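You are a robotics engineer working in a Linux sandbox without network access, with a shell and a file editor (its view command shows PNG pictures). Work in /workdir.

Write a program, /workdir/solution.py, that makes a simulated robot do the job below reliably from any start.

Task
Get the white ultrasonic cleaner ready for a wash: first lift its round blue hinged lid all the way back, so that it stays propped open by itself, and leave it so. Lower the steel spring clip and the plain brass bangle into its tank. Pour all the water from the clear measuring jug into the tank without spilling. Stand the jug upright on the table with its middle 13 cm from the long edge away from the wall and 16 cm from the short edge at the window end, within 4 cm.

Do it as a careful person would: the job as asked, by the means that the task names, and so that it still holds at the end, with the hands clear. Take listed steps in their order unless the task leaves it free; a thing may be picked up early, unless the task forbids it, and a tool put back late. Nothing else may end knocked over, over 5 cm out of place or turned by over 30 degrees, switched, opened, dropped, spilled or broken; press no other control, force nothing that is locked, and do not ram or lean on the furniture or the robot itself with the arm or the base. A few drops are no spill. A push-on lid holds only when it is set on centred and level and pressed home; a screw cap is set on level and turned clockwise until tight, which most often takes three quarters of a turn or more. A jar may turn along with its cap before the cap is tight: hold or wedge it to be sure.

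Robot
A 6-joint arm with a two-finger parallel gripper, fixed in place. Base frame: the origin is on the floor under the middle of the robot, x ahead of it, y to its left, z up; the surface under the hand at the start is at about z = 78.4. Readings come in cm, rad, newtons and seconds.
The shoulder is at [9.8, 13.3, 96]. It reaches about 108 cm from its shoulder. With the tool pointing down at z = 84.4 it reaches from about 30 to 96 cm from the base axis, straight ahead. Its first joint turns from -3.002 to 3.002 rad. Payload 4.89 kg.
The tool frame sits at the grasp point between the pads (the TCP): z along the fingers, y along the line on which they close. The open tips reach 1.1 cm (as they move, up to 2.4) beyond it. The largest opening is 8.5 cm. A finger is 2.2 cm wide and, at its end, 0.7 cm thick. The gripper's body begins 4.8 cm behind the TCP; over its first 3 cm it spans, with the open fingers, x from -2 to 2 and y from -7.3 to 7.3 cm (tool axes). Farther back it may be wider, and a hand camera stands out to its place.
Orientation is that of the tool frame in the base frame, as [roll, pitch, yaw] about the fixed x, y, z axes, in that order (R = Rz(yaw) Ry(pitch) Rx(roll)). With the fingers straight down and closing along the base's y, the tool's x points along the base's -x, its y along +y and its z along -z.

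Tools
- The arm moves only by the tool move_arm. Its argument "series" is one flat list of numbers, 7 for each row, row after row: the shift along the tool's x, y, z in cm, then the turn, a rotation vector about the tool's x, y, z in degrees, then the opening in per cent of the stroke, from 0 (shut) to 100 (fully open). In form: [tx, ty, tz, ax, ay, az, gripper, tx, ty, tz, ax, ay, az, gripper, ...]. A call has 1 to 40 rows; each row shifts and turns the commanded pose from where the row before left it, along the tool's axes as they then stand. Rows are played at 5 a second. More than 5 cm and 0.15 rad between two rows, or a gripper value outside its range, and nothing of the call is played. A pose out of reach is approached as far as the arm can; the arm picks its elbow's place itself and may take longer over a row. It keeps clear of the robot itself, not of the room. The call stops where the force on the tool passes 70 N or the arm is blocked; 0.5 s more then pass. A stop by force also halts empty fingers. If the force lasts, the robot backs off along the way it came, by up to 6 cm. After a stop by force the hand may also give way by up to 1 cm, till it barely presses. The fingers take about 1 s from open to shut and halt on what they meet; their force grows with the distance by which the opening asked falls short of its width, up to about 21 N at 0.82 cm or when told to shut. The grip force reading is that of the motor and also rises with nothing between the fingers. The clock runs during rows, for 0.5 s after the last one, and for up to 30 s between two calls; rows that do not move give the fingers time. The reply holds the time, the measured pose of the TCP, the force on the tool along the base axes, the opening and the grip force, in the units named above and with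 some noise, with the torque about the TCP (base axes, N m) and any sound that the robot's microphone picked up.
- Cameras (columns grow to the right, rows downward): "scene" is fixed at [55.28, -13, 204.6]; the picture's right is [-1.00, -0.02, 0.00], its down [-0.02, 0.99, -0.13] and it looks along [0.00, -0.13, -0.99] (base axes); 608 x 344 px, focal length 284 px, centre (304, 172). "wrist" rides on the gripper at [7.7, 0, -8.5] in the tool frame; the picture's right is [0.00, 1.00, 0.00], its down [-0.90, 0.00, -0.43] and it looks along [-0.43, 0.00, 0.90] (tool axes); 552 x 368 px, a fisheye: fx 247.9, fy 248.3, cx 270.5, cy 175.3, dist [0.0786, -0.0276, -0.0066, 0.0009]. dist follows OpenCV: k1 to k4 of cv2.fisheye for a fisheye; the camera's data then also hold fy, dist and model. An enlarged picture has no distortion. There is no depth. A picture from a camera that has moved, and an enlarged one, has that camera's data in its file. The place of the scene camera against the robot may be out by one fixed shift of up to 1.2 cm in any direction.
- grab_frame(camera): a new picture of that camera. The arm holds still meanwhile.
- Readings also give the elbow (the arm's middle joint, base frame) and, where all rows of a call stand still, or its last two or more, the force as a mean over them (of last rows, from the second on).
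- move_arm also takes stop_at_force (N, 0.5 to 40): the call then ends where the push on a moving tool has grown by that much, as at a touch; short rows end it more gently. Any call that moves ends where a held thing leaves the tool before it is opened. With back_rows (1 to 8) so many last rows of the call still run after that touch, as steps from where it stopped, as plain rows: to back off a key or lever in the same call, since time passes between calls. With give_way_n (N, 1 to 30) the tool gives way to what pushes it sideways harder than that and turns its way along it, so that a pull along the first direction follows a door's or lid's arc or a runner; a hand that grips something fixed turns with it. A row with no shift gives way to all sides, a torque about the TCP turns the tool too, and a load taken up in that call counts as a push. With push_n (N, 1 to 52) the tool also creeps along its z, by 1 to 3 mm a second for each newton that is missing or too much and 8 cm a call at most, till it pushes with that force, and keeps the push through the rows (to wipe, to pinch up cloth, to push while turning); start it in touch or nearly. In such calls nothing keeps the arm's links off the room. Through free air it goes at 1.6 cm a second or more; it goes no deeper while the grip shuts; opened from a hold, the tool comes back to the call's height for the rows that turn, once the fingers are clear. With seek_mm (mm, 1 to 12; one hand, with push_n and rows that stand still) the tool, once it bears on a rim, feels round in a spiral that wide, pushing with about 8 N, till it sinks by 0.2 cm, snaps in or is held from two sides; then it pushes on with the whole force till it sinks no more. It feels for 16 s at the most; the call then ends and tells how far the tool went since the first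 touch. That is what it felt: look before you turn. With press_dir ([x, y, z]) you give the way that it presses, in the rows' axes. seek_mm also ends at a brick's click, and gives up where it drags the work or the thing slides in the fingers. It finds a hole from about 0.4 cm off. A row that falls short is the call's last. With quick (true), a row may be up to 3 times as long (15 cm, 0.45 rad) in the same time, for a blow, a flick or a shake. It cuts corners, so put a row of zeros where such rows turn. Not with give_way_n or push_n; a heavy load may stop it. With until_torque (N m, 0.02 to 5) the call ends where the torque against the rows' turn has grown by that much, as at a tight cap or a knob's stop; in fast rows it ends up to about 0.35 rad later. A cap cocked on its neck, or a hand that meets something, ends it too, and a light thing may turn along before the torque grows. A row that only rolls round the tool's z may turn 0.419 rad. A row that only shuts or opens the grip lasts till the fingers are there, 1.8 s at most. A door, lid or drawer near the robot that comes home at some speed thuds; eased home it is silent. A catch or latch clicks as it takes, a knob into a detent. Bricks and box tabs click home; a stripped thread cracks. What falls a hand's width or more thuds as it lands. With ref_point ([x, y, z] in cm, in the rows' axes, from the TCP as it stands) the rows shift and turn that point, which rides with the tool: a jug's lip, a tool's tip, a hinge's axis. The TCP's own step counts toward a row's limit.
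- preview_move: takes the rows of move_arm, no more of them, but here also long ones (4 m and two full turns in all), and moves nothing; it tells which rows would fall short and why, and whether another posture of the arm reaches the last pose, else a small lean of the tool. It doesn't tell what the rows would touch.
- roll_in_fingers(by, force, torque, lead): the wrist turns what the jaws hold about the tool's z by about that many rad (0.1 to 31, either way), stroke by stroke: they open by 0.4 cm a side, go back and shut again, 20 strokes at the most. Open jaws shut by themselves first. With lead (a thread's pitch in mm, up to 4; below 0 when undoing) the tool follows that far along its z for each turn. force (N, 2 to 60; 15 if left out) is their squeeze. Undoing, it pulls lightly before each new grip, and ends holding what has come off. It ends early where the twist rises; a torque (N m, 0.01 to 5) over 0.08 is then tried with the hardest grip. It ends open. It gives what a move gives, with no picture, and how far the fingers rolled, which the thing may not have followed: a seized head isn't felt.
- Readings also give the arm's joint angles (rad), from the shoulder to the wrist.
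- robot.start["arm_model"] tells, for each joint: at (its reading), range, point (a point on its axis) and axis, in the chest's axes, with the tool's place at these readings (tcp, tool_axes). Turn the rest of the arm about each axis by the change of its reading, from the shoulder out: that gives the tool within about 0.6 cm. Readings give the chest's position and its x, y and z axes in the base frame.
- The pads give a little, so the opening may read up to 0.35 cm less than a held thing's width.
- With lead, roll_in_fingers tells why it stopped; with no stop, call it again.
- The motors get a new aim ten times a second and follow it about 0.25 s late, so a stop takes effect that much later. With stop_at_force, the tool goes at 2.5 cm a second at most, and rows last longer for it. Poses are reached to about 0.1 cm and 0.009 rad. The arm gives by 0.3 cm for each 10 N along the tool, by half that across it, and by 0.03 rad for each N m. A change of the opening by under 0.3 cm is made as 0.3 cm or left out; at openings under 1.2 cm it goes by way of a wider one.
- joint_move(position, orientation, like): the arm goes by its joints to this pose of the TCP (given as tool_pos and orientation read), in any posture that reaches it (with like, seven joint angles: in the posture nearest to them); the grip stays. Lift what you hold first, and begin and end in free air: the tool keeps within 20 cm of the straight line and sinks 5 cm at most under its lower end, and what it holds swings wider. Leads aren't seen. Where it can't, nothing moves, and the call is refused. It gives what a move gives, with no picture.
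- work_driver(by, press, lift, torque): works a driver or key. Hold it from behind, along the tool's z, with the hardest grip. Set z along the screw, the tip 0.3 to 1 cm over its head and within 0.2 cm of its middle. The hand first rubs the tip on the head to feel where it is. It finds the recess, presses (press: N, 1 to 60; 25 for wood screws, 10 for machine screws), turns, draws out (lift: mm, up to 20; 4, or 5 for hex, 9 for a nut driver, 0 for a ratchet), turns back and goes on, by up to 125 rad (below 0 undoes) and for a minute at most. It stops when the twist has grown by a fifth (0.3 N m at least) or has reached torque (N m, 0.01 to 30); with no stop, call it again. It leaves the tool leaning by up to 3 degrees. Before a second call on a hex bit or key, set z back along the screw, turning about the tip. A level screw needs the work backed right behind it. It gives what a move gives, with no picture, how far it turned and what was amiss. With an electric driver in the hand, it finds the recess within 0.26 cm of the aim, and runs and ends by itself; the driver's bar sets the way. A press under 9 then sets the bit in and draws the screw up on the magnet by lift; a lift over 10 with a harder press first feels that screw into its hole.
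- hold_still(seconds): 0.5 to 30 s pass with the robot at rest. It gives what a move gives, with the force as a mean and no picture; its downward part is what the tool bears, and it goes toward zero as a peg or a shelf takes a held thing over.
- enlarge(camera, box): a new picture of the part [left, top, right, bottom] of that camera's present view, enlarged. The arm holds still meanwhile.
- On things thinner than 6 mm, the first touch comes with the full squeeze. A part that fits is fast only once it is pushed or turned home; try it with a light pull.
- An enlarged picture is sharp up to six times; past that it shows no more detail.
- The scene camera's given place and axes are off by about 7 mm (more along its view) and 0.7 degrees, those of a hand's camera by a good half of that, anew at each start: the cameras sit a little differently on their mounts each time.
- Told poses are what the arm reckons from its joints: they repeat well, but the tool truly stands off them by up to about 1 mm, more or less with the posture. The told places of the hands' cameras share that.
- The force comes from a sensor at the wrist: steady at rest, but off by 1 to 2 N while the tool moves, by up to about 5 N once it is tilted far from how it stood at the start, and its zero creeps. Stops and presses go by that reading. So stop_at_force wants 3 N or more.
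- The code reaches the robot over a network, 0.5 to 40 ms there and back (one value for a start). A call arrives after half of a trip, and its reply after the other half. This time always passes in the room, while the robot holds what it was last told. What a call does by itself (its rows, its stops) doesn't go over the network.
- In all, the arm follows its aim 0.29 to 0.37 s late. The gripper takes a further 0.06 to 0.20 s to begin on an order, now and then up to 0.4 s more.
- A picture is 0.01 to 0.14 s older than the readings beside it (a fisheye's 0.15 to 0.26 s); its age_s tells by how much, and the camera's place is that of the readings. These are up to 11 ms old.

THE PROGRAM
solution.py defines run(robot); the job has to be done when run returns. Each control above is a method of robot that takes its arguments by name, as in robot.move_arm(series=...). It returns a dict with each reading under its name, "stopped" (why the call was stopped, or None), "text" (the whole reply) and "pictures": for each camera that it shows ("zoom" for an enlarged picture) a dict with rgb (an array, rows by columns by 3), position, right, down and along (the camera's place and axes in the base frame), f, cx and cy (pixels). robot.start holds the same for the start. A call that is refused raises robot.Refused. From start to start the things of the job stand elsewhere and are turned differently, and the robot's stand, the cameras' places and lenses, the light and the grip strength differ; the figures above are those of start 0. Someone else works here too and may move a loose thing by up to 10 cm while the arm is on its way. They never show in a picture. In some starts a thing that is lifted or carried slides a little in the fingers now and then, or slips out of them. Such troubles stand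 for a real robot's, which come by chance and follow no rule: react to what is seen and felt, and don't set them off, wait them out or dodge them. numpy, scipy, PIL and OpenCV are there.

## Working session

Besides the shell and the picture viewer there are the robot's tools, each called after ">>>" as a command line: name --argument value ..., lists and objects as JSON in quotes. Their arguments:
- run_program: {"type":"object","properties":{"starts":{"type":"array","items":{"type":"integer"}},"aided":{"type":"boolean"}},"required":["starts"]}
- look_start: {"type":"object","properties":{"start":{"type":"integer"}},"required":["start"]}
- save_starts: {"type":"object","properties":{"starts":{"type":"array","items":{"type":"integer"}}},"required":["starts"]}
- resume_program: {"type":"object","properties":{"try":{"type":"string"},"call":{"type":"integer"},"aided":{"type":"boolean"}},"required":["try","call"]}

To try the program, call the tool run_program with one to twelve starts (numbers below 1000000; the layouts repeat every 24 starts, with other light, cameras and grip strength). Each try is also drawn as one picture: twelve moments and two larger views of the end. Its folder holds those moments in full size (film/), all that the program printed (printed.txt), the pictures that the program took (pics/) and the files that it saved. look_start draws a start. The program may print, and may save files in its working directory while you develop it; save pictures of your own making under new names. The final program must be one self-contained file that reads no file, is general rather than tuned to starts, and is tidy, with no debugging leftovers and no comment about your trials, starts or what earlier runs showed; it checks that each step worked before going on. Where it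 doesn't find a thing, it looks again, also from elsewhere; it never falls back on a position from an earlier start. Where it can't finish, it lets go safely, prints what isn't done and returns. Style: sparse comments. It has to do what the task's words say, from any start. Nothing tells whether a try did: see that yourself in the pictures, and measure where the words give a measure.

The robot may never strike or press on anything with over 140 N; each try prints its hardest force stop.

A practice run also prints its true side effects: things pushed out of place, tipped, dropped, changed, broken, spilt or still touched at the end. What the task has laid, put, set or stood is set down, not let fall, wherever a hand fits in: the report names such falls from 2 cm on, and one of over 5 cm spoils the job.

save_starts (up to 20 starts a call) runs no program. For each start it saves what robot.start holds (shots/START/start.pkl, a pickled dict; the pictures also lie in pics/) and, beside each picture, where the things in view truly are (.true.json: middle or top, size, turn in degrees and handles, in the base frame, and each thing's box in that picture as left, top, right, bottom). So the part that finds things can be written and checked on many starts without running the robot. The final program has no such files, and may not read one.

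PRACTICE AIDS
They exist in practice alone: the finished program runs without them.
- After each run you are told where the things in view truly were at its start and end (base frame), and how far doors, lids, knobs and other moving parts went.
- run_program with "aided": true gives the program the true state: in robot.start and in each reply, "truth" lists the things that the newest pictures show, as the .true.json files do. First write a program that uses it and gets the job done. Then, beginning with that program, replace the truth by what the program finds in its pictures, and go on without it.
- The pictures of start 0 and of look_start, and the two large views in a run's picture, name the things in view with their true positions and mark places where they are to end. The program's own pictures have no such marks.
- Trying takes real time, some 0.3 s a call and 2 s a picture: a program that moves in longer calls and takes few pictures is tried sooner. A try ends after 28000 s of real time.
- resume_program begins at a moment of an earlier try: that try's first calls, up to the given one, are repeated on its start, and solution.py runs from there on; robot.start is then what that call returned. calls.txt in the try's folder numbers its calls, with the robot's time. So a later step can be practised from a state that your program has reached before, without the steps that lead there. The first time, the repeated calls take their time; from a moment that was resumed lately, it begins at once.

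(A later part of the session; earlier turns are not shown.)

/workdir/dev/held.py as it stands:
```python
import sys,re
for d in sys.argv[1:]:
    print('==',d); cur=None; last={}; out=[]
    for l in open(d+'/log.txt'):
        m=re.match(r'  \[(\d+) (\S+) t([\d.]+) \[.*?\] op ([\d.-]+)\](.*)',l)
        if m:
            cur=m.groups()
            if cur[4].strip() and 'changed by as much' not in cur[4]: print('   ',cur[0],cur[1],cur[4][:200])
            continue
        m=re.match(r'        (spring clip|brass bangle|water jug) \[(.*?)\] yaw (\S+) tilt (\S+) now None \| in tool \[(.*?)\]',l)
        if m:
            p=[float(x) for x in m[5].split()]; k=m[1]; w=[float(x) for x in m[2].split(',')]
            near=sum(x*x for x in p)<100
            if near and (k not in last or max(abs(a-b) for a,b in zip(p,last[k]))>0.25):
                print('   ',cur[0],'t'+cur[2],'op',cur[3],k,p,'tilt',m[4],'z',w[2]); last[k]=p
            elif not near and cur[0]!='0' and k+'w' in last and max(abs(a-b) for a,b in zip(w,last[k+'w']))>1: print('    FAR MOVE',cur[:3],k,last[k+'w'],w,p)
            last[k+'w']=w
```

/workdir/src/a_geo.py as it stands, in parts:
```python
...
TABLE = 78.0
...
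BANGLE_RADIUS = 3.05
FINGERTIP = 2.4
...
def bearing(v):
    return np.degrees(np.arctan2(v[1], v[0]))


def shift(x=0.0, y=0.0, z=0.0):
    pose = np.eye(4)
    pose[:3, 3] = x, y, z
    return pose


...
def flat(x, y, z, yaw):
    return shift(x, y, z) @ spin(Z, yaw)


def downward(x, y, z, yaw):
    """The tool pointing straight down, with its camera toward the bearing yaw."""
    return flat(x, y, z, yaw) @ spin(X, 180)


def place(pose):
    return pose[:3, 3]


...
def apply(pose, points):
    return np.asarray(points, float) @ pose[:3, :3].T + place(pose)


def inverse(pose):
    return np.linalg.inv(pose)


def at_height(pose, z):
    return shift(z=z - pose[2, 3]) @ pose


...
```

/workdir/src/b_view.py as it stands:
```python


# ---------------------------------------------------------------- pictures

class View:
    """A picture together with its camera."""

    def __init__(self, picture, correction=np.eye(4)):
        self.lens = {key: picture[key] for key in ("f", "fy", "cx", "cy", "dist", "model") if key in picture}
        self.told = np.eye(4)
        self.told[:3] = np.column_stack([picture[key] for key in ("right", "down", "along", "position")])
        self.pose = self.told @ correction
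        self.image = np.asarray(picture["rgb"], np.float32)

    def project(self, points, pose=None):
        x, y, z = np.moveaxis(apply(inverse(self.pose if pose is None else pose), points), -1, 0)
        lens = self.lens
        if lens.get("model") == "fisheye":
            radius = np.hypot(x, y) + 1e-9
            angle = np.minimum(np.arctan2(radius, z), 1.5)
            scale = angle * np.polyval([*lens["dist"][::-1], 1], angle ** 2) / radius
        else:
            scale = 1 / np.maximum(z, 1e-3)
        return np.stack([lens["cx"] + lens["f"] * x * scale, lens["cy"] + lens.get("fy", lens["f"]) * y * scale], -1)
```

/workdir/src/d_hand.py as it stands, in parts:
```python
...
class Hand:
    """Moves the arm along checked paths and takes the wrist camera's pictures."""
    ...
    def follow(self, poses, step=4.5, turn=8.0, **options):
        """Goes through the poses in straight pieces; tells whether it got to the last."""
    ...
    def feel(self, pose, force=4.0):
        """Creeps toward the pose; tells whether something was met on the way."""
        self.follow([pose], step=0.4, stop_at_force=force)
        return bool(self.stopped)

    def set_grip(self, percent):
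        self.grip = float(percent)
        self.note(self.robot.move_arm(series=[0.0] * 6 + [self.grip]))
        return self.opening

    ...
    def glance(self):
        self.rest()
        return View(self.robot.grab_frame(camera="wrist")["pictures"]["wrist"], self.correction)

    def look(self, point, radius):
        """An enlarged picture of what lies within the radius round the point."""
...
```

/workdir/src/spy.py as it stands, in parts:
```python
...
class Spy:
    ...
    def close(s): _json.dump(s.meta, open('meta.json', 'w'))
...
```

>>> run_program --starts '[32,9,10,11,12,13,16,18,19,20,21,23]' --aided true

```text
start 32: the program ran to its end; ended at 283 s after 194 calls; force stops 0; side effects: none; picture: runs/013_start32/film.png
truly, at the start (base frame, cm): lid of the ultrasonic cleaner middle [62.9, -29.0, 89.0], turned to -0.0 degrees (shut 0.0, open 102.0); ultrasonic cleaner middle [61.6, -29.0, 83.3], turned -90.0 degrees; brass bangle middle [25.8, -17.4, 78.4], turned 6.0 degrees; water jug middle [72.1, -48.1, 85.2], turned -151.0 degrees; work table middle [62.5, 20.0, 39.0], turned -90.0 degrees
truly, at the end (base frame, cm): lid of the ultrasonic cleaner middle [72.8, -29.0, 97.2], turned to 102.0 degrees (shut 0.0, open 102.0); ultrasonic cleaner middle [61.6, -29.0, 83.3], turned -90.0 degrees; water jug middle [32.3, -54.7, 85.2], turned 78.0 degrees; work table middle [62.5, 20.0, 39.0], turned -90.0 degrees; lid middle [51.5, -53.5, 87.4], turned -90.0 degrees; lid middle [51.5, -44.0, 87.4], turned -90.0 degrees; jar of turquoise glass beads middle [51.5, -53.5, 82.9], turned -90.0 degrees; jar of wooden beads middle [51.5, -44.0, 82.9], turned -90.0 degrees; weighing cup middle [51.5, -63.0, 81.8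], turned -90.0 degrees
truly, parts that move: lid of the ultrasonic cleaner turns from 0 (shut) to 102 (open) degrees: -0 at the start, -0 to 102 on the way, 102 at the end; start key of the ultrasonic cleaner slides from 0 (shut) to 2 (open) mm: -0 at the start, -0 to -0 on the way, -0 at the end; bead scale tare button slides from 0 (shut) to 2 (open) mm: -0 at the start, -0 to -0 on the way, -0 at the end; start key of the UV lamp slides from 0 (shut) to 2 (open) mm: -0 at the start, -0 to -0 on the way, -0 at the end; jaw of the spring clip turns from 0 (shut) to 32 (open) degrees: -0 at the start, -0 to -0 on the way, -0 at the end; desk lamp switch slides from 0 (shut) to 2 (open) mm: -0 at the start, -0 to -0 on the way, -0 at the end

start 9: the program ran to its end; ended at 160 s after 120 calls; force stops 0; side effects: bangle was dropped, not set down; brass bangle was let fall 9 cm into its place; picture: runs/013_start9/film.png
truly, at the start (base frame, cm): lid of the ultrasonic cleaner middle [68.5, 27.5, 89.0], turned to -0.0 degrees (shut 0.0, open 102.0); ultrasonic cleaner middle [67.6, 26.6, 83.3], turned -45.0 degrees; brass bangle middle [52.5, 0.4, 78.4], turned -29.0 degrees; water jug middle [94.8, 15.5, 85.2], turned 75.0 degrees; work table middle [33.6, 61.9, 39.0], turned -45.0 degrees
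truly, at the end (base frame, cm): lid of the ultrasonic cleaner middle [75.5, 34.5, 97.2], turned to 102.0 degrees (shut 0.0, open 102.0); ultrasonic cleaner middle [67.6, 26.6, 83.3], turned -45.0 degrees; water jug middle [94.8, 15.5, 85.2], turned 75.0 degrees; work table middle [33.6, 61.9, 39.0], turned -45.0 degrees; jaw of the spring clip middle [68.8, 26.8, 83.7], turned to -0.0 degrees (shut 0.0, open 32.0); start key of the ultrasonic cleaner middle [61.7, 20.8, 83.1], slid to -0.0 (shut 0.0, open 0.2); lid middle [71.1, 8.8, 87.4], turned -45.0 degrees; jar of wooden beads middle [71.1, 8.8, 82.9], turned -45.0 degrees; bead scale tare button middle [49.1, 29.3, 80.3], slid to -0.0 (shut 0.0, open 0.2); bead scale middle [51.3, 39.2, 79.3], turned -45.0 degrees; lid middle [77.8, 2.1, 87.4], turned -45.0 degrees; bead spoon middle [72.1, 49.5, 79.1], turned 45.0 degrees; ultrasonic cleaner cord middle [87.1, 43.2, 78.8]; jar of turquoise glass beads middle [77.8, 2.1, 82.9], turned -45.0 degrees; half strung turquoise bangle middle [63.4, 53.5, 78.8], turned -45.0 degrees
truly, parts that move: lid of the ultrasonic cleaner turns from 0 (shut) to 102 (open) degrees: -0 at the start, -0 to 102 on the way, 102 at the end; start key of the ultrasonic cleaner slides from 0 (shut) to 2 (open) mm: -0 at the start, -0 to -0 on the way, -0 at the end; bead scale tare button slides from 0 (shut) to 2 (open) mm: -0 at the start, -0 to -0 on the way, -0 at the end; start key of the UV lamp slides from 0 (shut) to 2 (open) mm: -0 at the start, -0 to -0 on the way, -0 at the end; jaw of the spring clip turns from 0 (shut) to 32 (open) degrees: -0 at the start, -0 to -0 on the way, -0 at the end
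!! travel failed [67.4 29.4 95. ] [ 0.25  0.5   1.44  1.94  1.57 -0.54] stopped in row 12: the held thing left the tool; the commanded pose is now the
LOST in carry
!! FAILED no grasp

start 10: the program ran to its end; ended at 328 s after 230 calls; force stops 0; side effects: none; picture: runs/013_start10/film.png
truly, at the start (base frame, cm): lid of the ultrasonic cleaner middle [62.9, -24.0, 89.0], turned to -0.0 degrees (shut 0.0, open 102.0); spring clip middle [75.5, 26.4, 78.8], turned -90.0 degrees; ultrasonic cleaner middle [61.6, -24.0, 83.3], turned -90.0 degrees; brass bangle middle [25.9, -35.4, 78.4], turned 94.0 degrees; water jug middle [68.4, -55.1, 85.2], turned -134.0 degrees; work table middle [62.5, 25.0, 39.0], turned -90.0 degrees; lid middle [51.5, -39.0, 87.4], turned -90.0 degrees
truly, at the end (base frame, cm): lid of the ultrasonic cleaner middle [72.8, -24.0, 97.2], turned to 102.0 degrees (shut 0.0, open 102.0); ultrasonic cleaner middle [61.6, -24.0, 83.3], turned -90.0 degrees; water jug middle [32.5, -50.4, 85.2], turned 75.0 degrees; work table middle [62.5, 25.0, 39.0], turned -90.0 degrees; lid middle [51.5, -48.5, 87.4], turned -90.0 degrees; lid middle [51.5, -39.0, 87.4], turned -90.0 degrees; jar of turquoise glass beads middle [51.5, -48.5, 82.9], turned -90.0 degrees; jar of wooden beads middle [51.5, -39.0, 82.9], turned -90.0 degrees; weighing cup middle [51.5, -58.0, 81.8], turned -90.0 degrees
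truly, parts that move: lid of the ultrasonic cleaner turns from 0 (shut) to 102 (open) degrees: -0 at the start, -0 to 102 on the way, 102 at the end; start key of the ultrasonic cleaner slides from 0 (shut) to 2 (open) mm: -0 at the start, -0 to -0 on the way, -0 at the end; bead scale tare button slides from 0 (shut) to 2 (open) mm: -0 at the start, -0 to -0 on the way, -0 at the end; start key of the UV lamp slides from 0 (shut) to 2 (open) mm: -0 at the start, -0 to -0 on the way, -0 at the end; jaw of the spring clip turns from 0 (shut) to 32 (open) degrees: -0 at the start, -0 to -0 on the way, -0 at the end; desk lamp switch slides from 0 (shut) to 2 (open) mm: -0 at the start, -0 to -0 on the way, -0 at the end

start 11: the program ran to its end; ended at 276 s after 194 calls; force stops 0; side effects: none; picture: runs/013_start11/film.png
truly, at the start (base frame, cm): lid of the ultrasonic cleaner middle [68.5, 27.5, 89.0], turned to -0.0 degrees (shut 0.0, open 102.0); spring clip middle [41.8, 72.0, 78.8], turned -45.0 degrees; ultrasonic cleaner middle [67.6, 26.6, 83.3], turned -45.0 degrees; brass bangle middle [56.9, 12.6, 78.4], turned -91.0 degrees; water jug middle [93.6, 10.9, 85.2], turned -146.0 degrees; work table middle [33.6, 61.9, 39.0], turned -45.0 degrees; bead scale tare button middle [49.1, 29.3, 80.3], slid to -0.0 (shut 0.0, open 0.2); bead scale middle [51.3, 39.2, 79.3], turned -45.0 degrees; spool of purple and white waxed thread middle [36.6, 56.9, 80.5], turned -45.0 degrees; banded hank of black cord middle [44.2, 57.8, 80.9], turned -45.0 degrees; banded hank of black cord middle [42.8, 59.2, 80.9], turned -45.0 degrees
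truly, at the end (base frame, cm): lid of the ultrasonic cleaner middle [75.5, 34.6, 97.2], turned to 102.0 degrees (shut 0.0, open 102.0); ultrasonic cleaner middle [67.7, 26.6, 83.3], turned -44.0 degrees; water jug middle [64.8, -11.7, 85.2], turned 128.0 degrees; work table middle [33.6, 61.9, 39.0], turned -45.0 degrees; lid middle [77.8, 2.1, 87.4], turned -45.0 degrees; lid middle [71.1, 8.8, 87.4], turned -45.0 degrees; jar of turquoise glass beads middle [77.8, 2.1, 82.9], turned -45.0 degrees; jar of wooden beads middle [71.1, 8.8, 82.9], turned -45.0 degrees; weighing cup middle [84.5, -4.6, 81.8], turned -45.0 degrees
truly, parts that move: lid of the ultrasonic cleaner turns from 0 (shut) to 102 (open) degrees: -0 at the start, -0 to 102 on the way, 102 at the end; bead scale tare button slides from 0 (shut) to 2 (open) mm: -0 at the start, -0 to -0 on the way, -0 at the end; start key of the ultrasonic cleaner slides from 0 (shut) to 2 (open) mm: -0 at the start, -0 to -0 on the way, -0 at the end; start key of the UV lamp slides from 0 (shut) to 2 (open) mm: -0 at the start, -0 to -0 on the way, -0 at the end; jaw of the spring clip turns from 0 (shut) to 32 (open) degrees: -0 at the start, -0 to -0 on the way, -0 at the end; desk lamp switch slides from 0 (shut) to 2 (open) mm: -0 at the start, -0 to -0 on the way, -0 at the end

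start 12: the program ran to its end; ended at 283 s after 194 calls; force stops 0; side effects: none; picture: runs/013_start12/film.png
truly, at the start (base frame, cm): lid of the ultrasonic cleaner middle [72.0, 31.0, 89.0], turned to -0.0 degrees (shut 0.0, open 102.0); spring clip middle [45.3, 75.5, 78.8], turned -45.0 degrees; ultrasonic cleaner middle [71.1, 30.1, 83.3], turned -45.0 degrees; brass bangle middle [36.3, 10.0, 78.4], turned -132.0 degrees; water jug middle [91.3, 18.3, 85.2], turned 147.0 degrees; work table middle [37.1, 65.4, 39.0], turned -45.0 degrees
truly, at the end (base frame, cm): lid of the ultrasonic cleaner middle [79.0, 38.0, 97.2], turned to 102.0 degrees (shut 0.0, open 102.0); ultrasonic cleaner middle [71.2, 30.1, 83.3], turned -45.0 degrees; water jug middle [68.8, -8.9, 85.2], turned 120.0 degrees; work table middle [37.1, 65.4, 39.0], turned -45.0 degrees; lid middle [81.3, 5.7, 87.4], turned -45.0 degrees; lid middle [74.6, 12.4, 87.4], turned -45.0 degrees; jar of turquoise glass beads middle [81.3, 5.7, 82.9], turned -45.0 degrees; jar of wooden beads middle [74.6, 12.4, 82.9], turned -45.0 degrees; weighing cup middle [88.0, -1.1, 81.8], turned -45.0 degrees
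truly, parts that move: lid of the ultrasonic cleaner turns from 0 (shut) to 102 (open) degrees: -0 at the start, -0 to 102 on the way, 102 at the end; start key of the ultrasonic cleaner slides from 0 (shut) to 2 (open) mm: -0 at the start, -0 to -0 on the way, -0 at the end; bead scale tare button slides from 0 (shut) to 2 (open) mm: -0 at the start, -0 to -0 on the way, -0 at the end; start key of the UV lamp slides from 0 (shut) to 2 (open) mm: -0 at the start, -0 to -0 on the way, -0 at the end; jaw of the spring clip turns from 0 (shut) to 32 (open) degrees: -0 at the start, -0 to -0 on the way, -0 at the end; desk lamp switch slides from 0 (shut) to 2 (open) mm: -0 at the start, -0 to -0 on the way, -0 at the end

start 13: the program ran to its end; ended at 276 s after 194 calls; force stops 0; side effects: none; picture: runs/013_start13/film.png
truly, at the start (base frame, cm): lid of the ultrasonic cleaner middle [68.5, 34.6, 89.0], turned to -0.0 degrees (shut 0.0, open 102.0); spring clip middle [41.8, 79.1, 78.8], turned -45.0 degrees; ultrasonic cleaner middle [67.6, 33.7, 83.3], turned -45.0 degrees; brass bangle middle [48.1, 6.1, 78.4], turned 3.0 degrees; water jug middle [89.9, 26.6, 85.2], turned 124.0 degrees; work table middle [33.6, 69.0, 39.0], turned -45.0 degrees; lid middle [71.1, 15.9, 87.4], turned -45.0 degrees; lid middle [77.8, 9.2, 87.4], turned -45.0 degrees; jar of wooden beads middle [71.1, 15.9, 82.9], turned -45.0 degrees
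truly, at the end (base frame, cm): lid of the ultrasonic cleaner middle [75.6, 41.6, 97.2], turned to 102.0 degrees (shut 0.0, open 102.0); ultrasonic cleaner middle [67.6, 33.8, 83.3], turned -46.0 degrees; water jug middle [65.4, -5.2, 85.2], turned 119.0 degrees; work table middle [33.6, 69.0, 39.0], turned -45.0 degrees; lid middle [77.8, 9.2, 87.4], turned -45.0 degrees; lid middle [71.1, 15.9, 87.4], turned -45.0 degrees; jar of turquoise glass beads middle [77.8, 9.2, 82.9], turned -45.0 degrees; jar of wooden beads middle [71.1, 15.9, 82.9], turned -45.0 degrees; weighing cup middle [84.5, 2.5, 81.8], turned -45.0 degrees
truly, parts that move: lid of the ultrasonic cleaner turns from 0 (shut) to 102 (open) degrees: -0 at the start, -0 to 102 on the way, 102 at the end; start key of the ultrasonic cleaner slides from 0 (shut) to 2 (open) mm: -0 at the start, -0 to -0 on the way, -0 at the end; bead scale tare button slides from 0 (shut) to 2 (open) mm: -0 at the start, -0 to -0 on the way, -0 at the end; start key of the UV lamp slides from 0 (shut) to 2 (open) mm: -0 at the start, -0 to -0 on the way, -0 at the end; jaw of the spring clip turns from 0 (shut) to 32 (open) degrees: -0 at the start, -0 to -0 on the way, -0 at the end; desk lamp switch slides from 0 (shut) to 2 (open) mm: -0 at the start, -0 to -0 on the way, -0 at the end

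start 16: the program ran to its end; ended at 277 s after 194 calls; force stops 0; side effects: none; picture: runs/013_start16/film.png
truly, at the start (base frame, cm): lid of the ultrasonic cleaner middle [65.0, 31.0, 89.0], turned to -0.0 degrees (shut 0.0, open 102.0); ultrasonic cleaner middle [64.1, 30.1, 83.3], turned -45.0 degrees; brass bangle middle [29.6, 12.2, 78.4], turned -142.0 degrees; water jug middle [88.2, 9.1, 85.2], turned 135.0 degrees; work table middle [30.1, 65.4, 39.0], turned -45.0 degrees; spool of purple and white waxed thread middle [33.0, 60.4, 80.5], turned -45.0 degrees
truly, at the end (base frame, cm): lid of the ultrasonic cleaner middle [72.0, 38.0, 97.2], turned to 102.0 degrees (shut 0.0, open 102.0); ultrasonic cleaner middle [64.1, 30.1, 83.3], turned -45.0 degrees; water jug middle [61.8, -9.4, 85.2], turned 120.0 degrees; work table middle [30.1, 65.4, 39.0], turned -45.0 degrees; lid middle [74.2, 5.7, 87.4], turned -45.0 degrees; lid middle [67.5, 12.4, 87.4], turned -45.0 degrees; jar of turquoise glass beads middle [74.2, 5.7, 82.9], turned -45.0 degrees; jar of wooden beads middle [67.5, 12.4, 82.9], turned -45.0 degrees; weighing cup middle [81.0, -1.1, 81.8], turned -45.0 degrees
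truly, parts that move: lid of the ultrasonic cleaner turns from 0 (shut) to 102 (open) degrees: -0 at the start, -0 to 102 on the way, 102 at the end; start key of the ultrasonic cleaner slides from 0 (shut) to 2 (open) mm: -0 at the start, -0 to -0 on the way, -0 at the end; bead scale tare button slides from 0 (shut) to 2 (open) mm: -0 at the start, -0 to -0 on the way, -0 at the end; start key of the UV lamp slides from 0 (shut) to 2 (open) mm: -0 at the start, -0 to -0 on the way, -0 at the end; jaw of the spring clip turns from 0 (shut) to 32 (open) degrees: -0 at the start, -0 to -0 on the way, -0 at the end; desk lamp switch slides from 0 (shut) to 2 (open) mm: -0 at the start, -0 to -0 on the way, -0 at the end

start 18: the program ran to its end; ended at 334 s after 230 calls; force stops 0; side effects: none; picture: runs/013_start18/film.png
truly, at the start (base frame, cm): lid of the ultrasonic cleaner middle [62.9, -29.0, 89.0], turned to -0.0 degrees (shut 0.0, open 102.0); spring clip middle [75.5, 21.3, 78.8], turned -90.0 degrees; ultrasonic cleaner middle [61.6, -29.0, 83.3], turned -90.0 degrees; brass bangle middle [25.6, -34.9, 78.4], turned -73.0 degrees; water jug middle [70.5, -56.0, 85.2], turned -4.0 degrees; work table middle [62.5, 20.0, 39.0], turned -90.0 degrees
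truly, at the end (base frame, cm): lid of the ultrasonic cleaner middle [72.7, -29.0, 97.2], turned to 102.0 degrees (shut 0.0, open 102.0); ultrasonic cleaner middle [61.6, -29.0, 83.3], turned -90.0 degrees; water jug middle [32.5, -55.7, 85.2], turned 67.0 degrees; work table middle [62.5, 20.0, 39.0], turned -90.0 degrees; lid middle [51.5, -53.5, 87.4], turned -90.0 degrees; lid middle [51.5, -44.0, 87.4], turned -90.0 degrees; jar of turquoise glass beads middle [51.5, -53.5, 82.9], turned -90.0 degrees; jar of wooden beads middle [51.5, -44.0, 82.9], turned -90.0 degrees; weighing cup middle [51.5, -63.0, 81.8], turned -90.0 degrees
truly, parts that move: lid of the ultrasonic cleaner turns from 0 (shut) to 102 (open) degrees: -0 at the start, -0 to 102 on the way, 102 at the end; start key of the ultrasonic cleaner slides from 0 (shut) to 2 (open) mm: -0 at the start, -0 to -0 on the way, -0 at the end; bead scale tare button slides from 0 (shut) to 2 (open) mm: -0 at the start, -0 to -0 on the way, -0 at the end; start key of the UV lamp slides from 0 (shut) to 2 (open) mm: -0 at the start, -0 to -0 on the way, -0 at the end; jaw of the spring clip turns from 0 (shut) to 32 (open) degrees: -0 at the start, -0 to -0 on the way, -0 at the end; desk lamp switch slides from 0 (shut) to 2 (open) mm: -0 at the start, -0 to -0 on the way, -0 at the end

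start 19: the program ran to its end; ended at 284 s after 194 calls; force stops 0; side effects: none; picture: runs/013_start19/film.png
truly, at the start (base frame, cm): lid of the ultrasonic cleaner middle [68.5, 27.5, 89.0], turned to -0.0 degrees (shut 0.0, open 102.0); spring clip middle [41.8, 72.0, 78.8], turned -45.0 degrees; ultrasonic cleaner middle [67.6, 26.6, 83.3], turned -45.0 degrees; brass bangle middle [41.8, 22.9, 78.4], turned 47.0 degrees; water jug middle [86.9, 14.6, 85.2], turned 122.0 degrees; work table middle [33.6, 61.9, 39.0], turned -45.0 degrees; lid middle [71.1, 8.9, 87.4], turned -45.0 degrees; start key of the ultrasonic cleaner middle [61.7, 20.7, 83.1], slid to -0.0 (shut 0.0, open 0.2); bead scale tare button middle [49.1, 29.3, 80.3], slid to -0.0 (shut 0.0, open 0.2); jar of wooden beads middle [71.1, 8.9, 82.9], turned -45.0 degrees; lid middle [77.8, 2.2, 87.4], turned -45.0 degrees
truly, at the end (base frame, cm): lid of the ultrasonic cleaner middle [75.5, 34.5, 97.2], turned to 102.0 degrees (shut 0.0, open 102.0); ultrasonic cleaner middle [67.6, 26.6, 83.3], turned -45.0 degrees; water jug middle [64.3, -11.2, 85.2], turned 137.0 degrees; work table middle [33.6, 61.9, 39.0], turned -45.0 degrees; lid middle [77.8, 2.2, 87.4], turned -45.0 degrees; lid middle [71.1, 8.9, 87.4], turned -45.0 degrees; jar of turquoise glass beads middle [77.8, 2.2, 82.9], turned -45.0 degrees; jar of wooden beads middle [71.1, 8.9, 82.9], turned -45.0 degrees; weighing cup middle [84.5, -4.6, 81.8], turned -45.0 degrees
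truly, parts that move: lid of the ultrasonic cleaner turns from 0 (shut) to 102 (open) degrees: -0 at the start, -0 to 102 on the way, 102 at the end; start key of the ultrasonic cleaner slides from 0 (shut) to 2 (open) mm: -0 at the start, -0 to -0 on the way, -0 at the end; bead scale tare button slides from 0 (shut) to 2 (open) mm: -0 at the start, -0 to -0 on the way, -0 at the end; start key of the UV lamp slides from 0 (shut) to 2 (open) mm: -0 at the start, -0 to -0 on the way, -0 at the end; jaw of the spring clip turns from 0 (shut) to 32 (open) degrees: -0 at the start, -0 to -0 on the way, -0 at the end; desk lamp switch slides from 0 (shut) to 2 (open) mm: -0 at the start, -0 to -0 on the way, -0 at the end

start 20: the program ran to its end; ended at 275 s after 194 calls; force stops 0; side effects: none; picture: runs/013_start20/film.png
truly, at the start (base frame, cm): lid of the ultrasonic cleaner middle [68.5, 27.5, 89.0], turned to -0.0 degrees (shut 0.0, open 102.0); ultrasonic cleaner middle [67.6, 26.6, 83.3], turned -45.0 degrees; brass bangle middle [45.0, 20.4, 78.4], turned 98.0 degrees; water jug middle [100.0, 11.9, 85.2], turned 166.0 degrees; work table middle [33.6, 61.9, 39.0], turned -45.0 degrees
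truly, at the end (base frame, cm): lid of the ultrasonic cleaner middle [75.5, 34.5, 97.2], turned to 102.0 degrees (shut 0.0, open 102.0); ultrasonic cleaner middle [67.7, 26.6, 83.3], turned -45.0 degrees; water jug middle [64.6, -11.7, 85.2], turned 133.0 degrees; work table middle [33.6, 61.9, 39.0], turned -45.0 degrees; lid middle [77.8, 2.1, 87.4], turned -45.0 degrees; lid middle [71.1, 8.8, 87.4], turned -45.0 degrees; jar of turquoise glass beads middle [77.8, 2.1, 82.9], turned -45.0 degrees; jar of wooden beads middle [71.1, 8.8, 82.9], turned -45.0 degrees; weighing cup middle [84.5, -4.6, 81.8], turned -45.0 degrees
truly, parts that move: lid of the ultrasonic cleaner turns from 0 (shut) to 102 (open) degrees: -0 at the start, -0 to 102 on the way, 102 at the end; bead scale tare button slides from 0 (shut) to 2 (open) mm: -0 at the start, -0 to -0 on the way, -0 at the end; start key of the ultrasonic cleaner slides from 0 (shut) to 2 (open) mm: -0 at the start, -0 to -0 on the way, -0 at the end; start key of the UV lamp slides from 0 (shut) to 2 (open) mm: -0 at the start, -0 to -0 on the way, -0 at the end; jaw of the spring clip turns from 0 (shut) to 32 (open) degrees: -0 at the start, -0 to -0 on the way, -0 at the end; desk lamp switch slides from 0 (shut) to 2 (open) mm: -0 at the start, -0 to -0 on the way, -0 at the end

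start 21: the program ran to its end; ended at 333 s after 230 calls; force stops 0; side effects: none; picture: runs/013_start21/film.png
truly, at the start (base frame, cm): lid of the ultrasonic cleaner middle [62.9, -34.0, 89.0], turned to -0.0 degrees (shut 0.0, open 102.0); ultrasonic cleaner middle [61.6, -34.0, 83.3], turned -90.0 degrees; brass bangle middle [40.2, -16.1, 78.4], turned 109.0 degrees; water jug middle [70.8, -65.6, 85.2], turned 170.0 degrees; work table middle [62.5, 15.0, 39.0], turned -90.0 degrees; spool of purple and white waxed thread middle [61.1, 9.4, 80.5], turned -90.0 degrees
truly, at the end (base frame, cm): lid of the ultrasonic cleaner middle [72.8, -34.0, 97.2], turned to 102.0 degrees (shut 0.0, open 102.0); ultrasonic cleaner middle [61.6, -34.0, 83.3], turned -90.0 degrees; water jug middle [32.5, -58.1, 85.2], turned 92.0 degrees; work table middle [62.5, 15.0, 39.0], turned -90.0 degrees; lid middle [51.5, -58.5, 87.4], turned -90.0 degrees; lid middle [51.5, -49.0, 87.4], turned -90.0 degrees; jar of turquoise glass beads middle [51.5, -58.5, 82.9], turned -90.0 degrees; jar of wooden beads middle [51.5, -49.0, 82.9], turned -90.0 degrees; weighing cup middle [51.5, -68.0, 81.8], turned -90.0 degrees
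truly, parts that move: lid of the ultrasonic cleaner turns from 0 (shut) to 102 (open) degrees: -0 at the start, -0 to 102 on the way, 102 at the end; start key of the ultrasonic cleaner slides from 0 (shut) to 2 (open) mm: -0 at the start, -0 to -0 on the way, -0 at the end; bead scale tare button slides from 0 (shut) to 2 (open) mm: -0 at the start, -0 to -0 on the way, -0 at the end; start key of the UV lamp slides from 0 (shut) to 2 (open) mm: -0 at the start, -0 to -0 on the way, -0 at the end; jaw of the spring clip turns from 0 (shut) to 32 (open) degrees: -0 at the start, -0 to -0 on the way, -0 at the end; desk lamp switch slides from 0 (shut) to 2 (open) mm: -0 at the start, -0 to -0 on the way, -0 at the end

start 23: the program ran to its end; ended at 329 s after 230 calls; force stops 0; side effects: none; picture: runs/013_start23/film.png
truly, at the start (base frame, cm): lid of the ultrasonic cleaner middle [68.5, 27.5, 89.0], turned to -0.0 degrees (shut 0.0, open 102.0); spring clip middle [41.8, 72.0, 78.8], turned -45.0 degrees; ultrasonic cleaner middle [67.6, 26.6, 83.3], turned -45.0 degrees; brass bangle middle [55.4, 0.2, 78.4], turned 106.0 degrees; water jug middle [88.3, 15.0, 85.2], turned -97.0 degrees; work table middle [33.6, 61.9, 39.0], turned -45.0 degrees
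truly, at the end (base frame, cm): lid of the ultrasonic cleaner middle [75.4, 34.5, 97.2], turned to 102.0 degrees (shut 0.0, open 102.0); ultrasonic cleaner middle [67.6, 26.6, 83.3], turned -45.0 degrees; water jug middle [64.9, -11.4, 85.2], turned 126.0 degrees; work table middle [33.6, 61.9, 39.0], turned -45.0 degrees; lid middle [77.8, 2.1, 87.4], turned -45.0 degrees; lid middle [71.1, 8.8, 87.4], turned -45.0 degrees; jar of turquoise glass beads middle [77.8, 2.1, 82.9], turned -45.0 degrees; jar of wooden beads middle [71.1, 8.8, 82.9], turned -45.0 degrees; weighing cup middle [84.5, -4.6, 81.8], turned -45.0 degrees
truly, parts that move: lid of the ultrasonic cleaner turns from 0 (shut) to 102 (open) degrees: -0 at the start, -0 to 102 on the way, 102 at the end; start key of the ultrasonic cleaner slides from 0 (shut) to 2 (open) mm: -0 at the start, -0 to -0 on the way, -0 at the end; bead scale tare button slides from 0 (shut) to 2 (open) mm: -0 at the start, -0 to -0 on the way, -0 at the end; start key of the UV lamp slides from 0 (shut) to 2 (open) mm: -0 at the start, -0 to -0 on the way, -0 at the end; jaw of the spring clip turns from 0 (shut) to 32 (open) degrees: -0 at the start, -0 to -0 on the way, -0 at the end; desk lamp switch slides from 0 (shut) to 2 (open) mm: -0 at the start, -0 to -0 on the way, -0 at the end
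```

```bash
cd /workdir; python dev/held.py runs/013_start* | grep -v "op 2.[01]. brass" | cut -c1-110 | awk '{printf "%s%s", $0, (/^==/?"\n":"\n")}' | sed 's/spring //;s/brass //;s/water //' ; grep -v hold_still runs/013_start9/log.txt | awk '/:bangle_lo/{f=1} f' | head -24 | cut -c1-250
```

```text
== runs/013_start10
    80 t107.3 op 2.27 clip [1.9, 0.3, 2.0] tilt 1 z 81.8
    81 t108.7 op 2.27 clip [1.7, 0.4, 2.3] tilt 5 z 92.7
    91 t123.2 op 3.56 clip [1.6, 0.2, 2.6] tilt 1 z 82.8
    109 t143.3 op 1.15 bangle [0.1, -2.9, 2.2] tilt 0 z 78.4
    144 t191.4 op 0.53 jug [1.4, -5.2, 4.9] tilt 0 z 85.2
    151 t205.0 op 0.53 jug [1.5, -5.2, 5.4] tilt 1 z 98.0
    180 t248.5 op 0.64 jug [2.8, 5.2, 3.9] tilt 0 z 85.3
    187 t258.3 op 0.56 jug [2.5, 5.3, 4.5] tilt 4 z 98.5
    207 t296.3 op 0.53 jug [2.2, 5.4, 4.7] tilt 8 z 98.3
    216 t309.1 op 4.28 jug [1.2, 4.9, 5.5] tilt 0 z 85.2
== runs/013_start11
    84 t116.5 op 2.26 clip [1.9, 0.3, 2.2] tilt 2 z 93.0
    91 t127.1 op 3.51 clip [1.7, 0.4, 2.5] tilt 1 z 82.8
    109 t146.9 op 1.09 bangle [-0.1, -2.9, 2.3] tilt 0 z 78.4
    144 t194.1 op 0.94 jug [3.8, 5.1, 3.2] tilt 1 z 85.3
    151 t205.3 op 0.66 jug [3.5, 5.2, 3.7] tilt 3 z 98.6
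    180 t256.7 op 4.25 jug [3.0, 5.0, 4.2] tilt 0 z 85.2
== runs/013_start12
    80 t111.2 op 2.32 clip [1.8, 0.3, 2.0] tilt 1 z 81.9
    109 t149.6 op 1.00 bangle [-0.1, -3.0, 2.2] tilt 0 z 78.4
    120 t164.9 op 2.16 clip [0.7, -2.6, 3.7] tilt 1 z 82.8
    144 t200.8 op 0.84 jug [3.6, 5.1, 3.3] tilt 1 z 85.3
    151 t210.8 op 0.56 jug [3.0, 5.4, 4.1] tilt 7 z 98.5
    180 t262.8 op 4.28 jug [2.3, 4.8, 4.8] tilt 0 z 85.2
== runs/013_start13
    79 t108.2 op 2.33 clip [2.0, 0.3, 2.3] tilt 1 z 78.8
    91 t125.4 op 3.60 clip [1.7, 0.2, 3.1] tilt 1 z 82.8
    109 t145.5 op 1.05 bangle [0.2, -2.9, 2.3] tilt 0 z 78.4
    144 t195.6 op 0.65 jug [2.8, 5.2, 3.8] tilt 0 z 85.3
    158 t221.0 op 0.56 jug [2.5, 5.3, 3.9] tilt 73 z 97.6
    171 t243.5 op 0.56 jug [2.3, 5.4, 4.2] tilt 5 z 98.8
    180 t256.8 op 4.28 jug [1.5, 4.9, 4.9] tilt 0 z 85.2
== runs/013_start16
    80 t109.5 op 2.22 clip [1.8, 0.3, 2.1] tilt 1 z 81.8
    85 t117.3 op 2.22 clip [1.8, 0.5, 2.4] tilt 5 z 92.6
    91 t125.3 op 3.55 clip [1.4, 0.3, 3.0] tilt 1 z 82.8
    109 t145.8 op 1.17 bangle [0.0, -2.9, 2.3] tilt 0 z 78.4
    144 t195.9 op 0.82 jug [3.7, 5.1, 3.4] tilt 1 z 85.3
    151 t206.0 op 0.70 jug [3.4, 5.1, 3.6] tilt 4 z 98.5
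    158 t221.4 op 0.62 jug [2.9, 5.2, 4.0] tilt 66 z 97.1
    180 t257.1 op 4.29 jug [1.9, 4.4, 5.0] tilt 0 z 85.2
== runs/013_start18
    84 t115.5 op 2.23 clip [1.9, 0.4, 2.2] tilt 1 z 92.8
    109 t146.9 op 0.95 bangle [-0.0, -2.8, 2.2] tilt 0 z 78.4
    118 t159.5 op 0.95 clip [0.7, -2.3, 3.5] tilt 0 z 82.8
    144 t200.9 op 0.52 jug [1.6, 5.3, 4.7] tilt 0 z 85.2
    180 t253.9 op 0.65 jug [3.0, 5.3, 3.9] tilt 0 z 85.3
    187 t264.0 op 0.56 jug [2.6, 5.3, 4.3] tilt 3 z 98.5
    198 t287.4 op 0.52 jug [2.3, 5.4, 4.5] tilt 89 z 100.0
    216 t315.2 op 4.28 jug [1.0, 5.0, 5.6] tilt 0 z 85.2
== runs/013_start19
    80 t111.6 op 2.33 clip [1.8, 0.4, 2.1] tilt 1 z 81.8
    91 t128.5 op 3.52 clip [1.6, 0.1, 2.2] tilt 1 z 82.8
    109 t149.4 op 1.00 bangle [-0.0, -2.8, 2.3] tilt 0 z 78.4
    144 t201.5 op 0.84 jug [3.7, 5.0, 3.3] tilt 1 z 85.3
    180 t263.9 op 4.24 jug [3.4, 5.0, 3.7] tilt 0 z 85.2
== runs/013_start20
    79 t107.8 op 2.32 clip [2.0, 0.4, 2.2] tilt 1 z 78.8
    91 t125.0 op 3.60 clip [1.8, 0.3, 2.5] tilt 1 z 82.8
    109 t145.0 op 1.16 bangle [-0.0, -2.8, 2.3] tilt 0 z 78.4
    144 t193.2 op 0.92 jug [3.9, 5.0, 3.1] tilt 1 z 85.3
    154 t208.7 op 0.76 jug [3.4, 5.0, 3.6] tilt 41 z 97.9
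    180 t255.3 op 4.28 jug [3.1, 4.9, 4.1] tilt 0 z 85.2
== runs/013_start21
    80 t112.0 op 2.24 clip [2.0, 0.3, 2.1] tilt 1 z 81.8
    109 t149.1 op 0.97 bangle [-0.0, -2.9, 2.3] tilt 0 z 78.4
    144 t197.7 op 0.57 jug [2.4, -5.3, 4.1] tilt 0 z 85.3
    180 t251.9 op 0.89 jug [3.8, 5.0, 3.2] tilt 1 z 85.3
    216 t313.7 op 4.29 jug [3.7, 4.9, 3.5] tilt 0 z 85.2
== runs/013_start23
    79 t108.9 op 2.32 clip [2.0, 0.3, 2.1] tilt 1 z 78.8
    91 t126.1 op 3.56 clip [1.7, 0.1, 2.6] tilt 1 z 82.8
    109 t146.0 op 1.12 bangle [0.1, -2.9, 2.3] tilt 0 z 78.4
    118 t158.1 op 1.08 clip [0.7, -2.3, 3.6] tilt 0 z 82.8
    120 t160.2 op 2.12 clip [0.7, -2.6, 3.8] tilt 1 z 82.8
    144 t193.4 op 0.52 jug [1.5, -5.3, 4.8] tilt 0 z 85.2
    151 t206.3 op 0.52 jug [1.4, -5.2, 5.3] tilt 1 z 98.2
    180 t248.8 op 0.65 jug [2.9, 5.3, 3.8] tilt 0 z 85.3
    187 t258.5 op 0.52 jug [2.8, 5.3, 4.1] tilt 2 z 98.7
    216 t309.9 op 4.28 jug [2.4, 5.3, 4.4] tilt 0 z 85.2
== runs/013_start32
    79 t110.4 op 2.28 clip [2.0, 0.4, 2.2] tilt 1 z 78.8
    84 t117.1 op 2.32 clip [0.6, 0.3, 3.3] tilt 39 z 91.7
    91 t127.1 op 3.61 clip [-0.2, 0.3, 4.6] tilt 1 z 82.8
    109 t148.8 op 1.10 bangle [0.0, -2.9, 2.3] tilt 0 z 78.4
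    118 t162.5 op 1.10 bangle [0.1, -2.9, 1.8] tilt 17 z 84.4
    144 t198.9 op 0.84 jug [3.8, 5.1, 3.3] tilt 1 z 85.3
    154 t216.7 op 0.76 jug [3.5, 5.1, 3.5] tilt 43 z 98.1
    174 t255.8 op 0.65 jug [3.0, 5.3, 3.8] tilt 7 z 98.5
    180 t263.6 op 4.29 jug [2.5, 4.7, 4.6] tilt 0 z 85.2
== runs/013_start9
    80 t110.6 op 2.31 clip [1.9, 0.3, 2.1] tilt 1 z 81.8
    91 t127.3 op 3.56 clip [1.7, 0.2, 2.4] tilt 1 z 82.8
    109 t147.7 op 0.99 bangle [0.1, -2.9, 2.3] tilt 0 z 78.4
    114 move_arm  stopped: stopped in row 12: the held thing left the tool; the commanded pose is now the meas
    FAR MOVE ('114', 'move_arm', '154.5') bangle [52.4, 0.5, 92.7] [70.1, 28.3, 83.6] [-1.1, -2.7, 11.4]
  [105 enlarge:bangle_lo t142.4 [50.29, 2.49, 84.42] op 2.96]
  [106 move_arm t143.4 [50.37, 2.6, 81.86] op 2.96]
  [107 move_arm t145.2 [50.32, 2.56, 80.33] op 2.96] stopped: stopped in row 7: the force on the tool changed by as much as was asked; the commanded pose now lies on the row's line, as far along as the tool got stopped in row 7=the force on the tool 
touch True -0.07
  [108 move_arm t146.2 [50.32, 2.58, 80.65] op 2.96]
  [109 move_arm t147.7 [50.32, 2.59, 80.67] op 0.99]
        brass bangle [52.3, 0.5, 78.4] yaw -30.0 tilt 0 now None | in tool [ 0.1 -2.9  2.3]
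bangle grip 0.99
  [110 move_arm t148.8 [50.3, 2.57, 83.68] op 0.99]
        brass bangle [52.3, 0.5, 81.4] yaw -30.0 tilt 0 now None | in tool [ 0.1 -2.9  2.3]
lift True 0.99
  [111 move_arm t150.3 [50.31, 2.57, 94.93] op 0.99]
        brass bangle [52.4, 0.5, 92.6] yaw -30.0 tilt 0 now None | in tool [-0.  -2.9  2.3]
        brass bangle [52.4, 0.5, 92.7] yaw -30.0 tilt 0 now None | in tool [-0.  -2.9  2.3]
  [113 enlarge:bangle_held t151.3 [50.32, 2.55, 94.99] op 0.99]
  [114 move_arm t154.5 [67.46, 29.42, 94.96] op 0.00] stopped: stopped in row 12: the held thing left the tool; the commanded pose is now the measured one stopped in row 12=the held thing left the tool; the commanded pose is now the measured one
        brass bangle [70.1, 28.3, 83.6] yaw -56.0 tilt 13 now None | in tool [-1.1 -2.7 11.4]
!! travel failed [67.4 29.4 95. ] [ 0.25  0.5   1.44  1.94  1.57 -0.54] stopped in row 12: the held thing left the tool; the commanded pose is now the measured one
  [116 enlarge:bangle_over t155.5 [67.46, 29.4, 94.95] op 0.00]
LOST in carry
  [117 move_arm t157.3 [67.46, 29.4, 94.95] op 5.12]
  [118 move_arm t159.4 [67.47, 29.41, 112.99] op 5.12]
  [120 grab_frame:bangle_lost t160.4 [67.47, 29.41, 112.98] op 5.12]
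!! FAILED no grasp
```

```bash
cd /workdir && cat > dev/x2.py <<'E'

def run(robot):
    r=Spy(robot); robot.start['pictures']=r.grab_frame(camera='wrist')['pictures']
    h=Hand(r); h.grip=35
    R=h.pose.copy()
    def rep(t):
        J=r.T['brass bangle']; print(t,'t',r.state['t'],h.opening,np.round(apply(inverse(h.pose),J['centre']),1),J['tilt'],h.stopped and h.stopped[:50])
    def pick():
        h.set_grip(35); h.follow([at_height(h.pose,92)]); h.glance(); B=r.T['brass bangle']['centre']
        g=flat(*B[:2],TABLE,135)@downward(BANGLE_RADIUS,0,FINGERTIP,90)
        h.follow([shift(z=6)@g,shift(z=1)@g]); h.feel(shift(z=-1)@g); h.set_grip(0); rep('grip z %.2f'%h.pose[2,3]); h.follow([at_height(h.pose,83)])
    pick()
    a=at_height(R,90); b=shift(-15,15,0)@a
    for k in range(14):
        for p in (b,a):
            h.follow([p],step=3.5); rep('move')
            if h.opening<0.3: pick()
    cl=flat(68.5,27.5,78,45); over=cl@downward(.6,2.1,17,180)
    h.follow([at_height(h.pose,95),over,at_height(over,90)]); h.feel(at_height(over,84)); rep('tank'); h.set_grip(25); h.follow([at_height(over,105)])
    r.close()
E
cat src/a_geo.py src/b_view.py src/d_hand.py src/spy.py dev/x2.py > solution.py
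```

```text
(no output)
```

>>> resume_program --try "runs/013_start9" --call 104 --aided true

```text
start 9: the program ran to its end; ended at 254 s after 73 calls; force stops 0; side effects: bangle was dropped, not set down; brass bangle was let fall 9 cm into its place; picture: runs/014_start9/film.png
truly, at the start (base frame, cm): lid of the ultrasonic cleaner middle [68.5, 27.5, 89.0], turned to -0.0 degrees (shut 0.0, open 102.0); ultrasonic cleaner middle [67.6, 26.6, 83.3], turned -45.0 degrees; brass bangle middle [52.5, 0.4, 78.4], turned -29.0 degrees; water jug middle [94.8, 15.5, 85.2], turned 75.0 degrees; work table middle [33.6, 61.9, 39.0], turned -45.0 degrees
truly, at the end (base frame, cm): lid of the ultrasonic cleaner middle [75.5, 34.4, 97.2], turned to 100.3 degrees (shut 0.0, open 102.0); ultrasonic cleaner middle [67.7, 26.7, 83.3], turned -45.0 degrees; brass bangle middle [73.9, -3.6, 78.4], turned -27.0 degrees; water jug middle [94.8, 15.5, 85.2], turned 75.0 degrees; work table middle [33.6, 61.9, 39.0], turned -45.0 degrees; jaw of the spring clip middle [68.6, 26.8, 83.7], turned to -0.0 degrees (shut 0.0, open 32.0); start key of the ultrasonic cleaner middle [61.8, 20.9, 83.1], slid to -0.0 (shut 0.0, open 0.2); lid middle [71.1, 8.8, 87.4], turned -45.0 degrees; bead scale tare button middle [49.1, 29.3, 80.3], slid to -0.0 (shut 0.0, open 0.2); jar of wooden beads middle [71.1, 8.8, 82.9], turned -45.0 degrees; bead scale middle [51.3, 39.2, 79.3], turned -45.0 degrees; lid middle [77.8, 2.1, 87.4], turned -45.0 degrees; bead spoon middle [72.1, 49.5, 79.1], turned 45.0 degrees; ultrasonic cleaner cord middle [87.1, 43.2, 78.8]; half strung turquoise bangle middle [63.4, 53.5, 78.8], turned -45.0 degrees; jar of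 turquoise glass beads middle [77.8, 2.1, 82.9], turned -45.0 degrees
truly, parts that move: lid of the ultrasonic cleaner turns from 0 (shut) to 102 (open) degrees: -0 at the start, -0 to 102 on the way, 100.3 at the end; start key of the UV lamp slides from 0 (shut) to 2 (open) mm: -0 at the start, -0 to -0 on the way, -0 at the end; jaw of the spring clip turns from 0 (shut) to 32 (open) degrees: -0 at the start, -0 to -0 on the way, -0 at the end; start key of the ultrasonic cleaner slides from 0 (shut) to 2 (open) mm: -0 at the start, -0 to -0 on the way, -0 at the end; bead scale tare button slides from 0 (shut) to 2 (open) mm: -0 at the start, -0 to -0 on the way, -0 at the end
grip z 80.43 t 150.3 0.96 [-0.  -2.8  2. ] 0 None
move t 153.4 0.96 [-0.  -2.9  2. ] 0 None
move t 155.5 0.96 [-0.  -2.8  2. ] 0 None
move t 156.9 0.0 [-0.4 -6.7 11.6] 0 stopped in row 4: the held thing left the tool; th
grip z 80.43 t 165.3 1.09 [-0.1 -2.9  2. ] 0 None
move t 167.6 1.09 [-0.1 -3.   2. ] 0 None
move t 169.6 0.0 [ 1.1 -9.2 10.9] 8 stopped in row 7: the held thing left the tool; th
grip z 80.43 t 177.9 0.91 [ 0.  -2.9  2. ] 0 None
move t 180.5 0.91 [ 0.  -2.9  2. ] 0 None
move t 182.7 0.91 [ 0.  -2.9  2.3] 1 None
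move t 184.8 0.91 [ 0.  -2.9  2.3] 0 None
move t 186.9 0.91 [-0.  -2.8  2.3] 1 None
move t 189.0 0.91 [ 0.  -2.9  2.3] 1 None
move t 191.1 0.91 [-0.  -2.9  2.3] 1 None
move t 193.2 0.91 [ 0.  -2.9  2.3] 1 None
move t 195.3 0.0 [ -0.3 -16.3   8.6] 106 stopped in row 7: the held thing left the tool; th
grip z 80.42 t 204.2 1.04 [ 0.2 -2.9  2. ] 0 None
move t 206.4 1.04 [ 0.1 -2.9  2. ] 0 None
move t 208.6 1.04 [ 0.1 -2.9  2. ] 0 None
move t 210.7 1.04 [ 0.1 -3.   2.1] 1 None
move t 212.8 1.04 [ 0.2 -2.9  2.3] 1 None
move t 214.9 1.04 [ 0.1 -2.9  2.3] 0 None
move t 217.0 1.04 [ 0.1 -2.9  2.3] 1 None
move t 219.1 1.04 [ 0.1 -2.9  2.4] 0 None
move t 221.3 1.04 [ 0.1 -2.9  2.3] 0 None
move t 223.4 1.04 [ 0.1 -2.9  2.3] 1 None
move t 225.5 1.04 [ 0.1 -2.9  2.3] 1 None
move t 227.6 1.04 [ 0.1 -3.   2.4] 1 None
move t 229.7 1.04 [ 0.2 -2.9  2.3] 1 None
move t 231.8 1.04 [ 0.2 -2.9  2.3] 1 None
move t 233.8 0.0 [ -5.4 -12.2  11.7] 180 stopped in row 5: the held thing left the tool; th
grip z 80.45 t 242.1 1.04 [-0.1 -2.9  2.1] 180 None
move t 244.3 1.04 [-0.1 -2.9  2.4] 179 None
tank t 250.9 0.0 [  9.9 -25.9  12.3] 180 stopped in row 21: the force on the tool changed b
```

```bash
cd /workdir && cat > dev/x3.py <<'E'

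def run(robot):
    r=Spy(robot); robot.start['pictures']=r.grab_frame(camera='wrist')['pictures']
    h=Hand(r); h.grip=35
    def rep(t):
        J=r.T['brass bangle']; print(t,'t',r.state['t'],h.opening,J['centre'],np.round(apply(inverse(h.pose),J['centre']),1),J['tilt'],h.stopped and h.stopped[:50])
    cl=flat(68.5,27.5,78,45)
    h.set_grip(30); h.follow([cl@downward(0,0,22,180)]); h.look(apply(cl,[0,0,6]),8); rep('in')
    B=r.T['brass bangle']['centre']; d=bearing(place(cl)-B)
    g=flat(*B[:2],83,d)@downward(BANGLE_RADIUS,0,FINGERTIP,90)
    h.follow([shift(z=10)@g,shift(z=3)@g]); h.feel(shift(z=-1)@g); h.set_grip(0); rep('grip z %.2f'%h.pose[2,3])
    h.follow([shift(z=3)@h.pose]); rep('up'); h.feel(shift(z=-4)@h.pose); rep('down'); h.set_grip(25); h.follow([shift(z=20)@h.pose]); rep('end')
    r.close()
E
cat src/a_geo.py src/b_view.py src/d_hand.py src/spy.py dev/x3.py > solution.py; grep -n "" runs/013_start9/calls.txt | sed -n 113,118p
```

```text
113:113 151.3 s enlarge
114:114 154.5 s move_arm
115:115 155.5 s hold_still
116:116 155.5 s enlarge
117:117 157.3 s move_arm
118:118 159.4 s move_arm
```

>>> resume_program --try "runs/013_start9" --call 115 --aided true

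```text
start 9: the program ran to its end; ended at 173 s after 12 calls; force stops 0; side effects: bangle was dropped, not set down; brass bangle was let fall 8 cm into its place; picture: runs/015_start9/film.png
truly, at the start (base frame, cm): lid of the ultrasonic cleaner middle [68.5, 27.5, 89.0], turned to -0.0 degrees (shut 0.0, open 102.0); ultrasonic cleaner middle [67.6, 26.6, 83.3], turned -45.0 degrees; brass bangle middle [52.5, 0.4, 78.4], turned -29.0 degrees; water jug middle [94.8, 15.5, 85.2], turned 75.0 degrees; work table middle [33.6, 61.9, 39.0], turned -45.0 degrees
truly, at the end (base frame, cm): lid of the ultrasonic cleaner middle [75.5, 34.5, 97.2], turned to 102.0 degrees (shut 0.0, open 102.0); ultrasonic cleaner middle [67.6, 26.6, 83.3], turned -45.0 degrees; brass bangle middle [68.8, 28.0, 83.6], turned -19.0 degrees; water jug middle [94.8, 15.5, 85.2], turned 75.0 degrees; work table middle [33.6, 61.9, 39.0], turned -45.0 degrees; jaw of the spring clip middle [67.3, 25.8, 83.7], turned to -0.0 degrees (shut 0.0, open 32.0); start key of the ultrasonic cleaner middle [61.7, 20.8, 83.1], slid to -0.0 (shut 0.0, open 0.2); lid middle [71.1, 8.8, 87.4], turned -45.0 degrees; jar of wooden beads middle [71.1, 8.8, 82.9], turned -45.0 degrees; lid middle [77.8, 2.1, 87.4], turned -45.0 degrees; bead scale tare button middle [49.1, 29.3, 80.3], slid to -0.0 (shut 0.0, open 0.2); bead scale middle [51.3, 39.2, 79.3], turned -45.0 degrees; jar of turquoise glass beads middle [77.8, 2.1, 82.9], turned -45.0 degrees; bead spoon middle [72.1, 49.5, 79.1], turned 45.0 degrees; ultrasonic cleaner cord middle [87.1, 43.2, 78.8]; half strung turquoise bangle middle [63.4, 53.5, 78.8], turned -45.0 degrees
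truly, parts that move: lid of the ultrasonic cleaner turns from 0 (shut) to 102 (open) degrees: -0 at the start, -0 to 102 on the way, 102 at the end; jaw of the spring clip turns from 0 (shut) to 32 (open) degrees: -0 at the start, -0 to -0 on the way, -0 at the end; start key of the ultrasonic cleaner slides from 0 (shut) to 2 (open) mm: -0 at the start, -0 to -0 on the way, -0 at the end; bead scale tare button slides from 0 (shut) to 2 (open) mm: -0 at the start, -0 to -0 on the way, -0 at the end
in t 158.9 2.52 [68.7, 28.1, 83.7] [-0.6  0.3 16.2] 15 None
grip z 87.10 t 166.6 0.0 [68.8, 28.0, 83.6] [ 0.1 -2.9  3.5] 14 None
up t 167.4 0.0 [68.8, 28.0, 83.6] [ 0.1 -2.9  6.3] 14 stopped in row 1: the held thing left the tool; th
down t 169.8 0.0 [68.8, 28.0, 83.6] [ 0.1 -2.9  3.5] 14 stopped in row 9: the force on the tool changed by
end t 172.8 2.08 [68.8, 28.0, 83.6] [ 0.1 -2.8 23.5] 14 None
```

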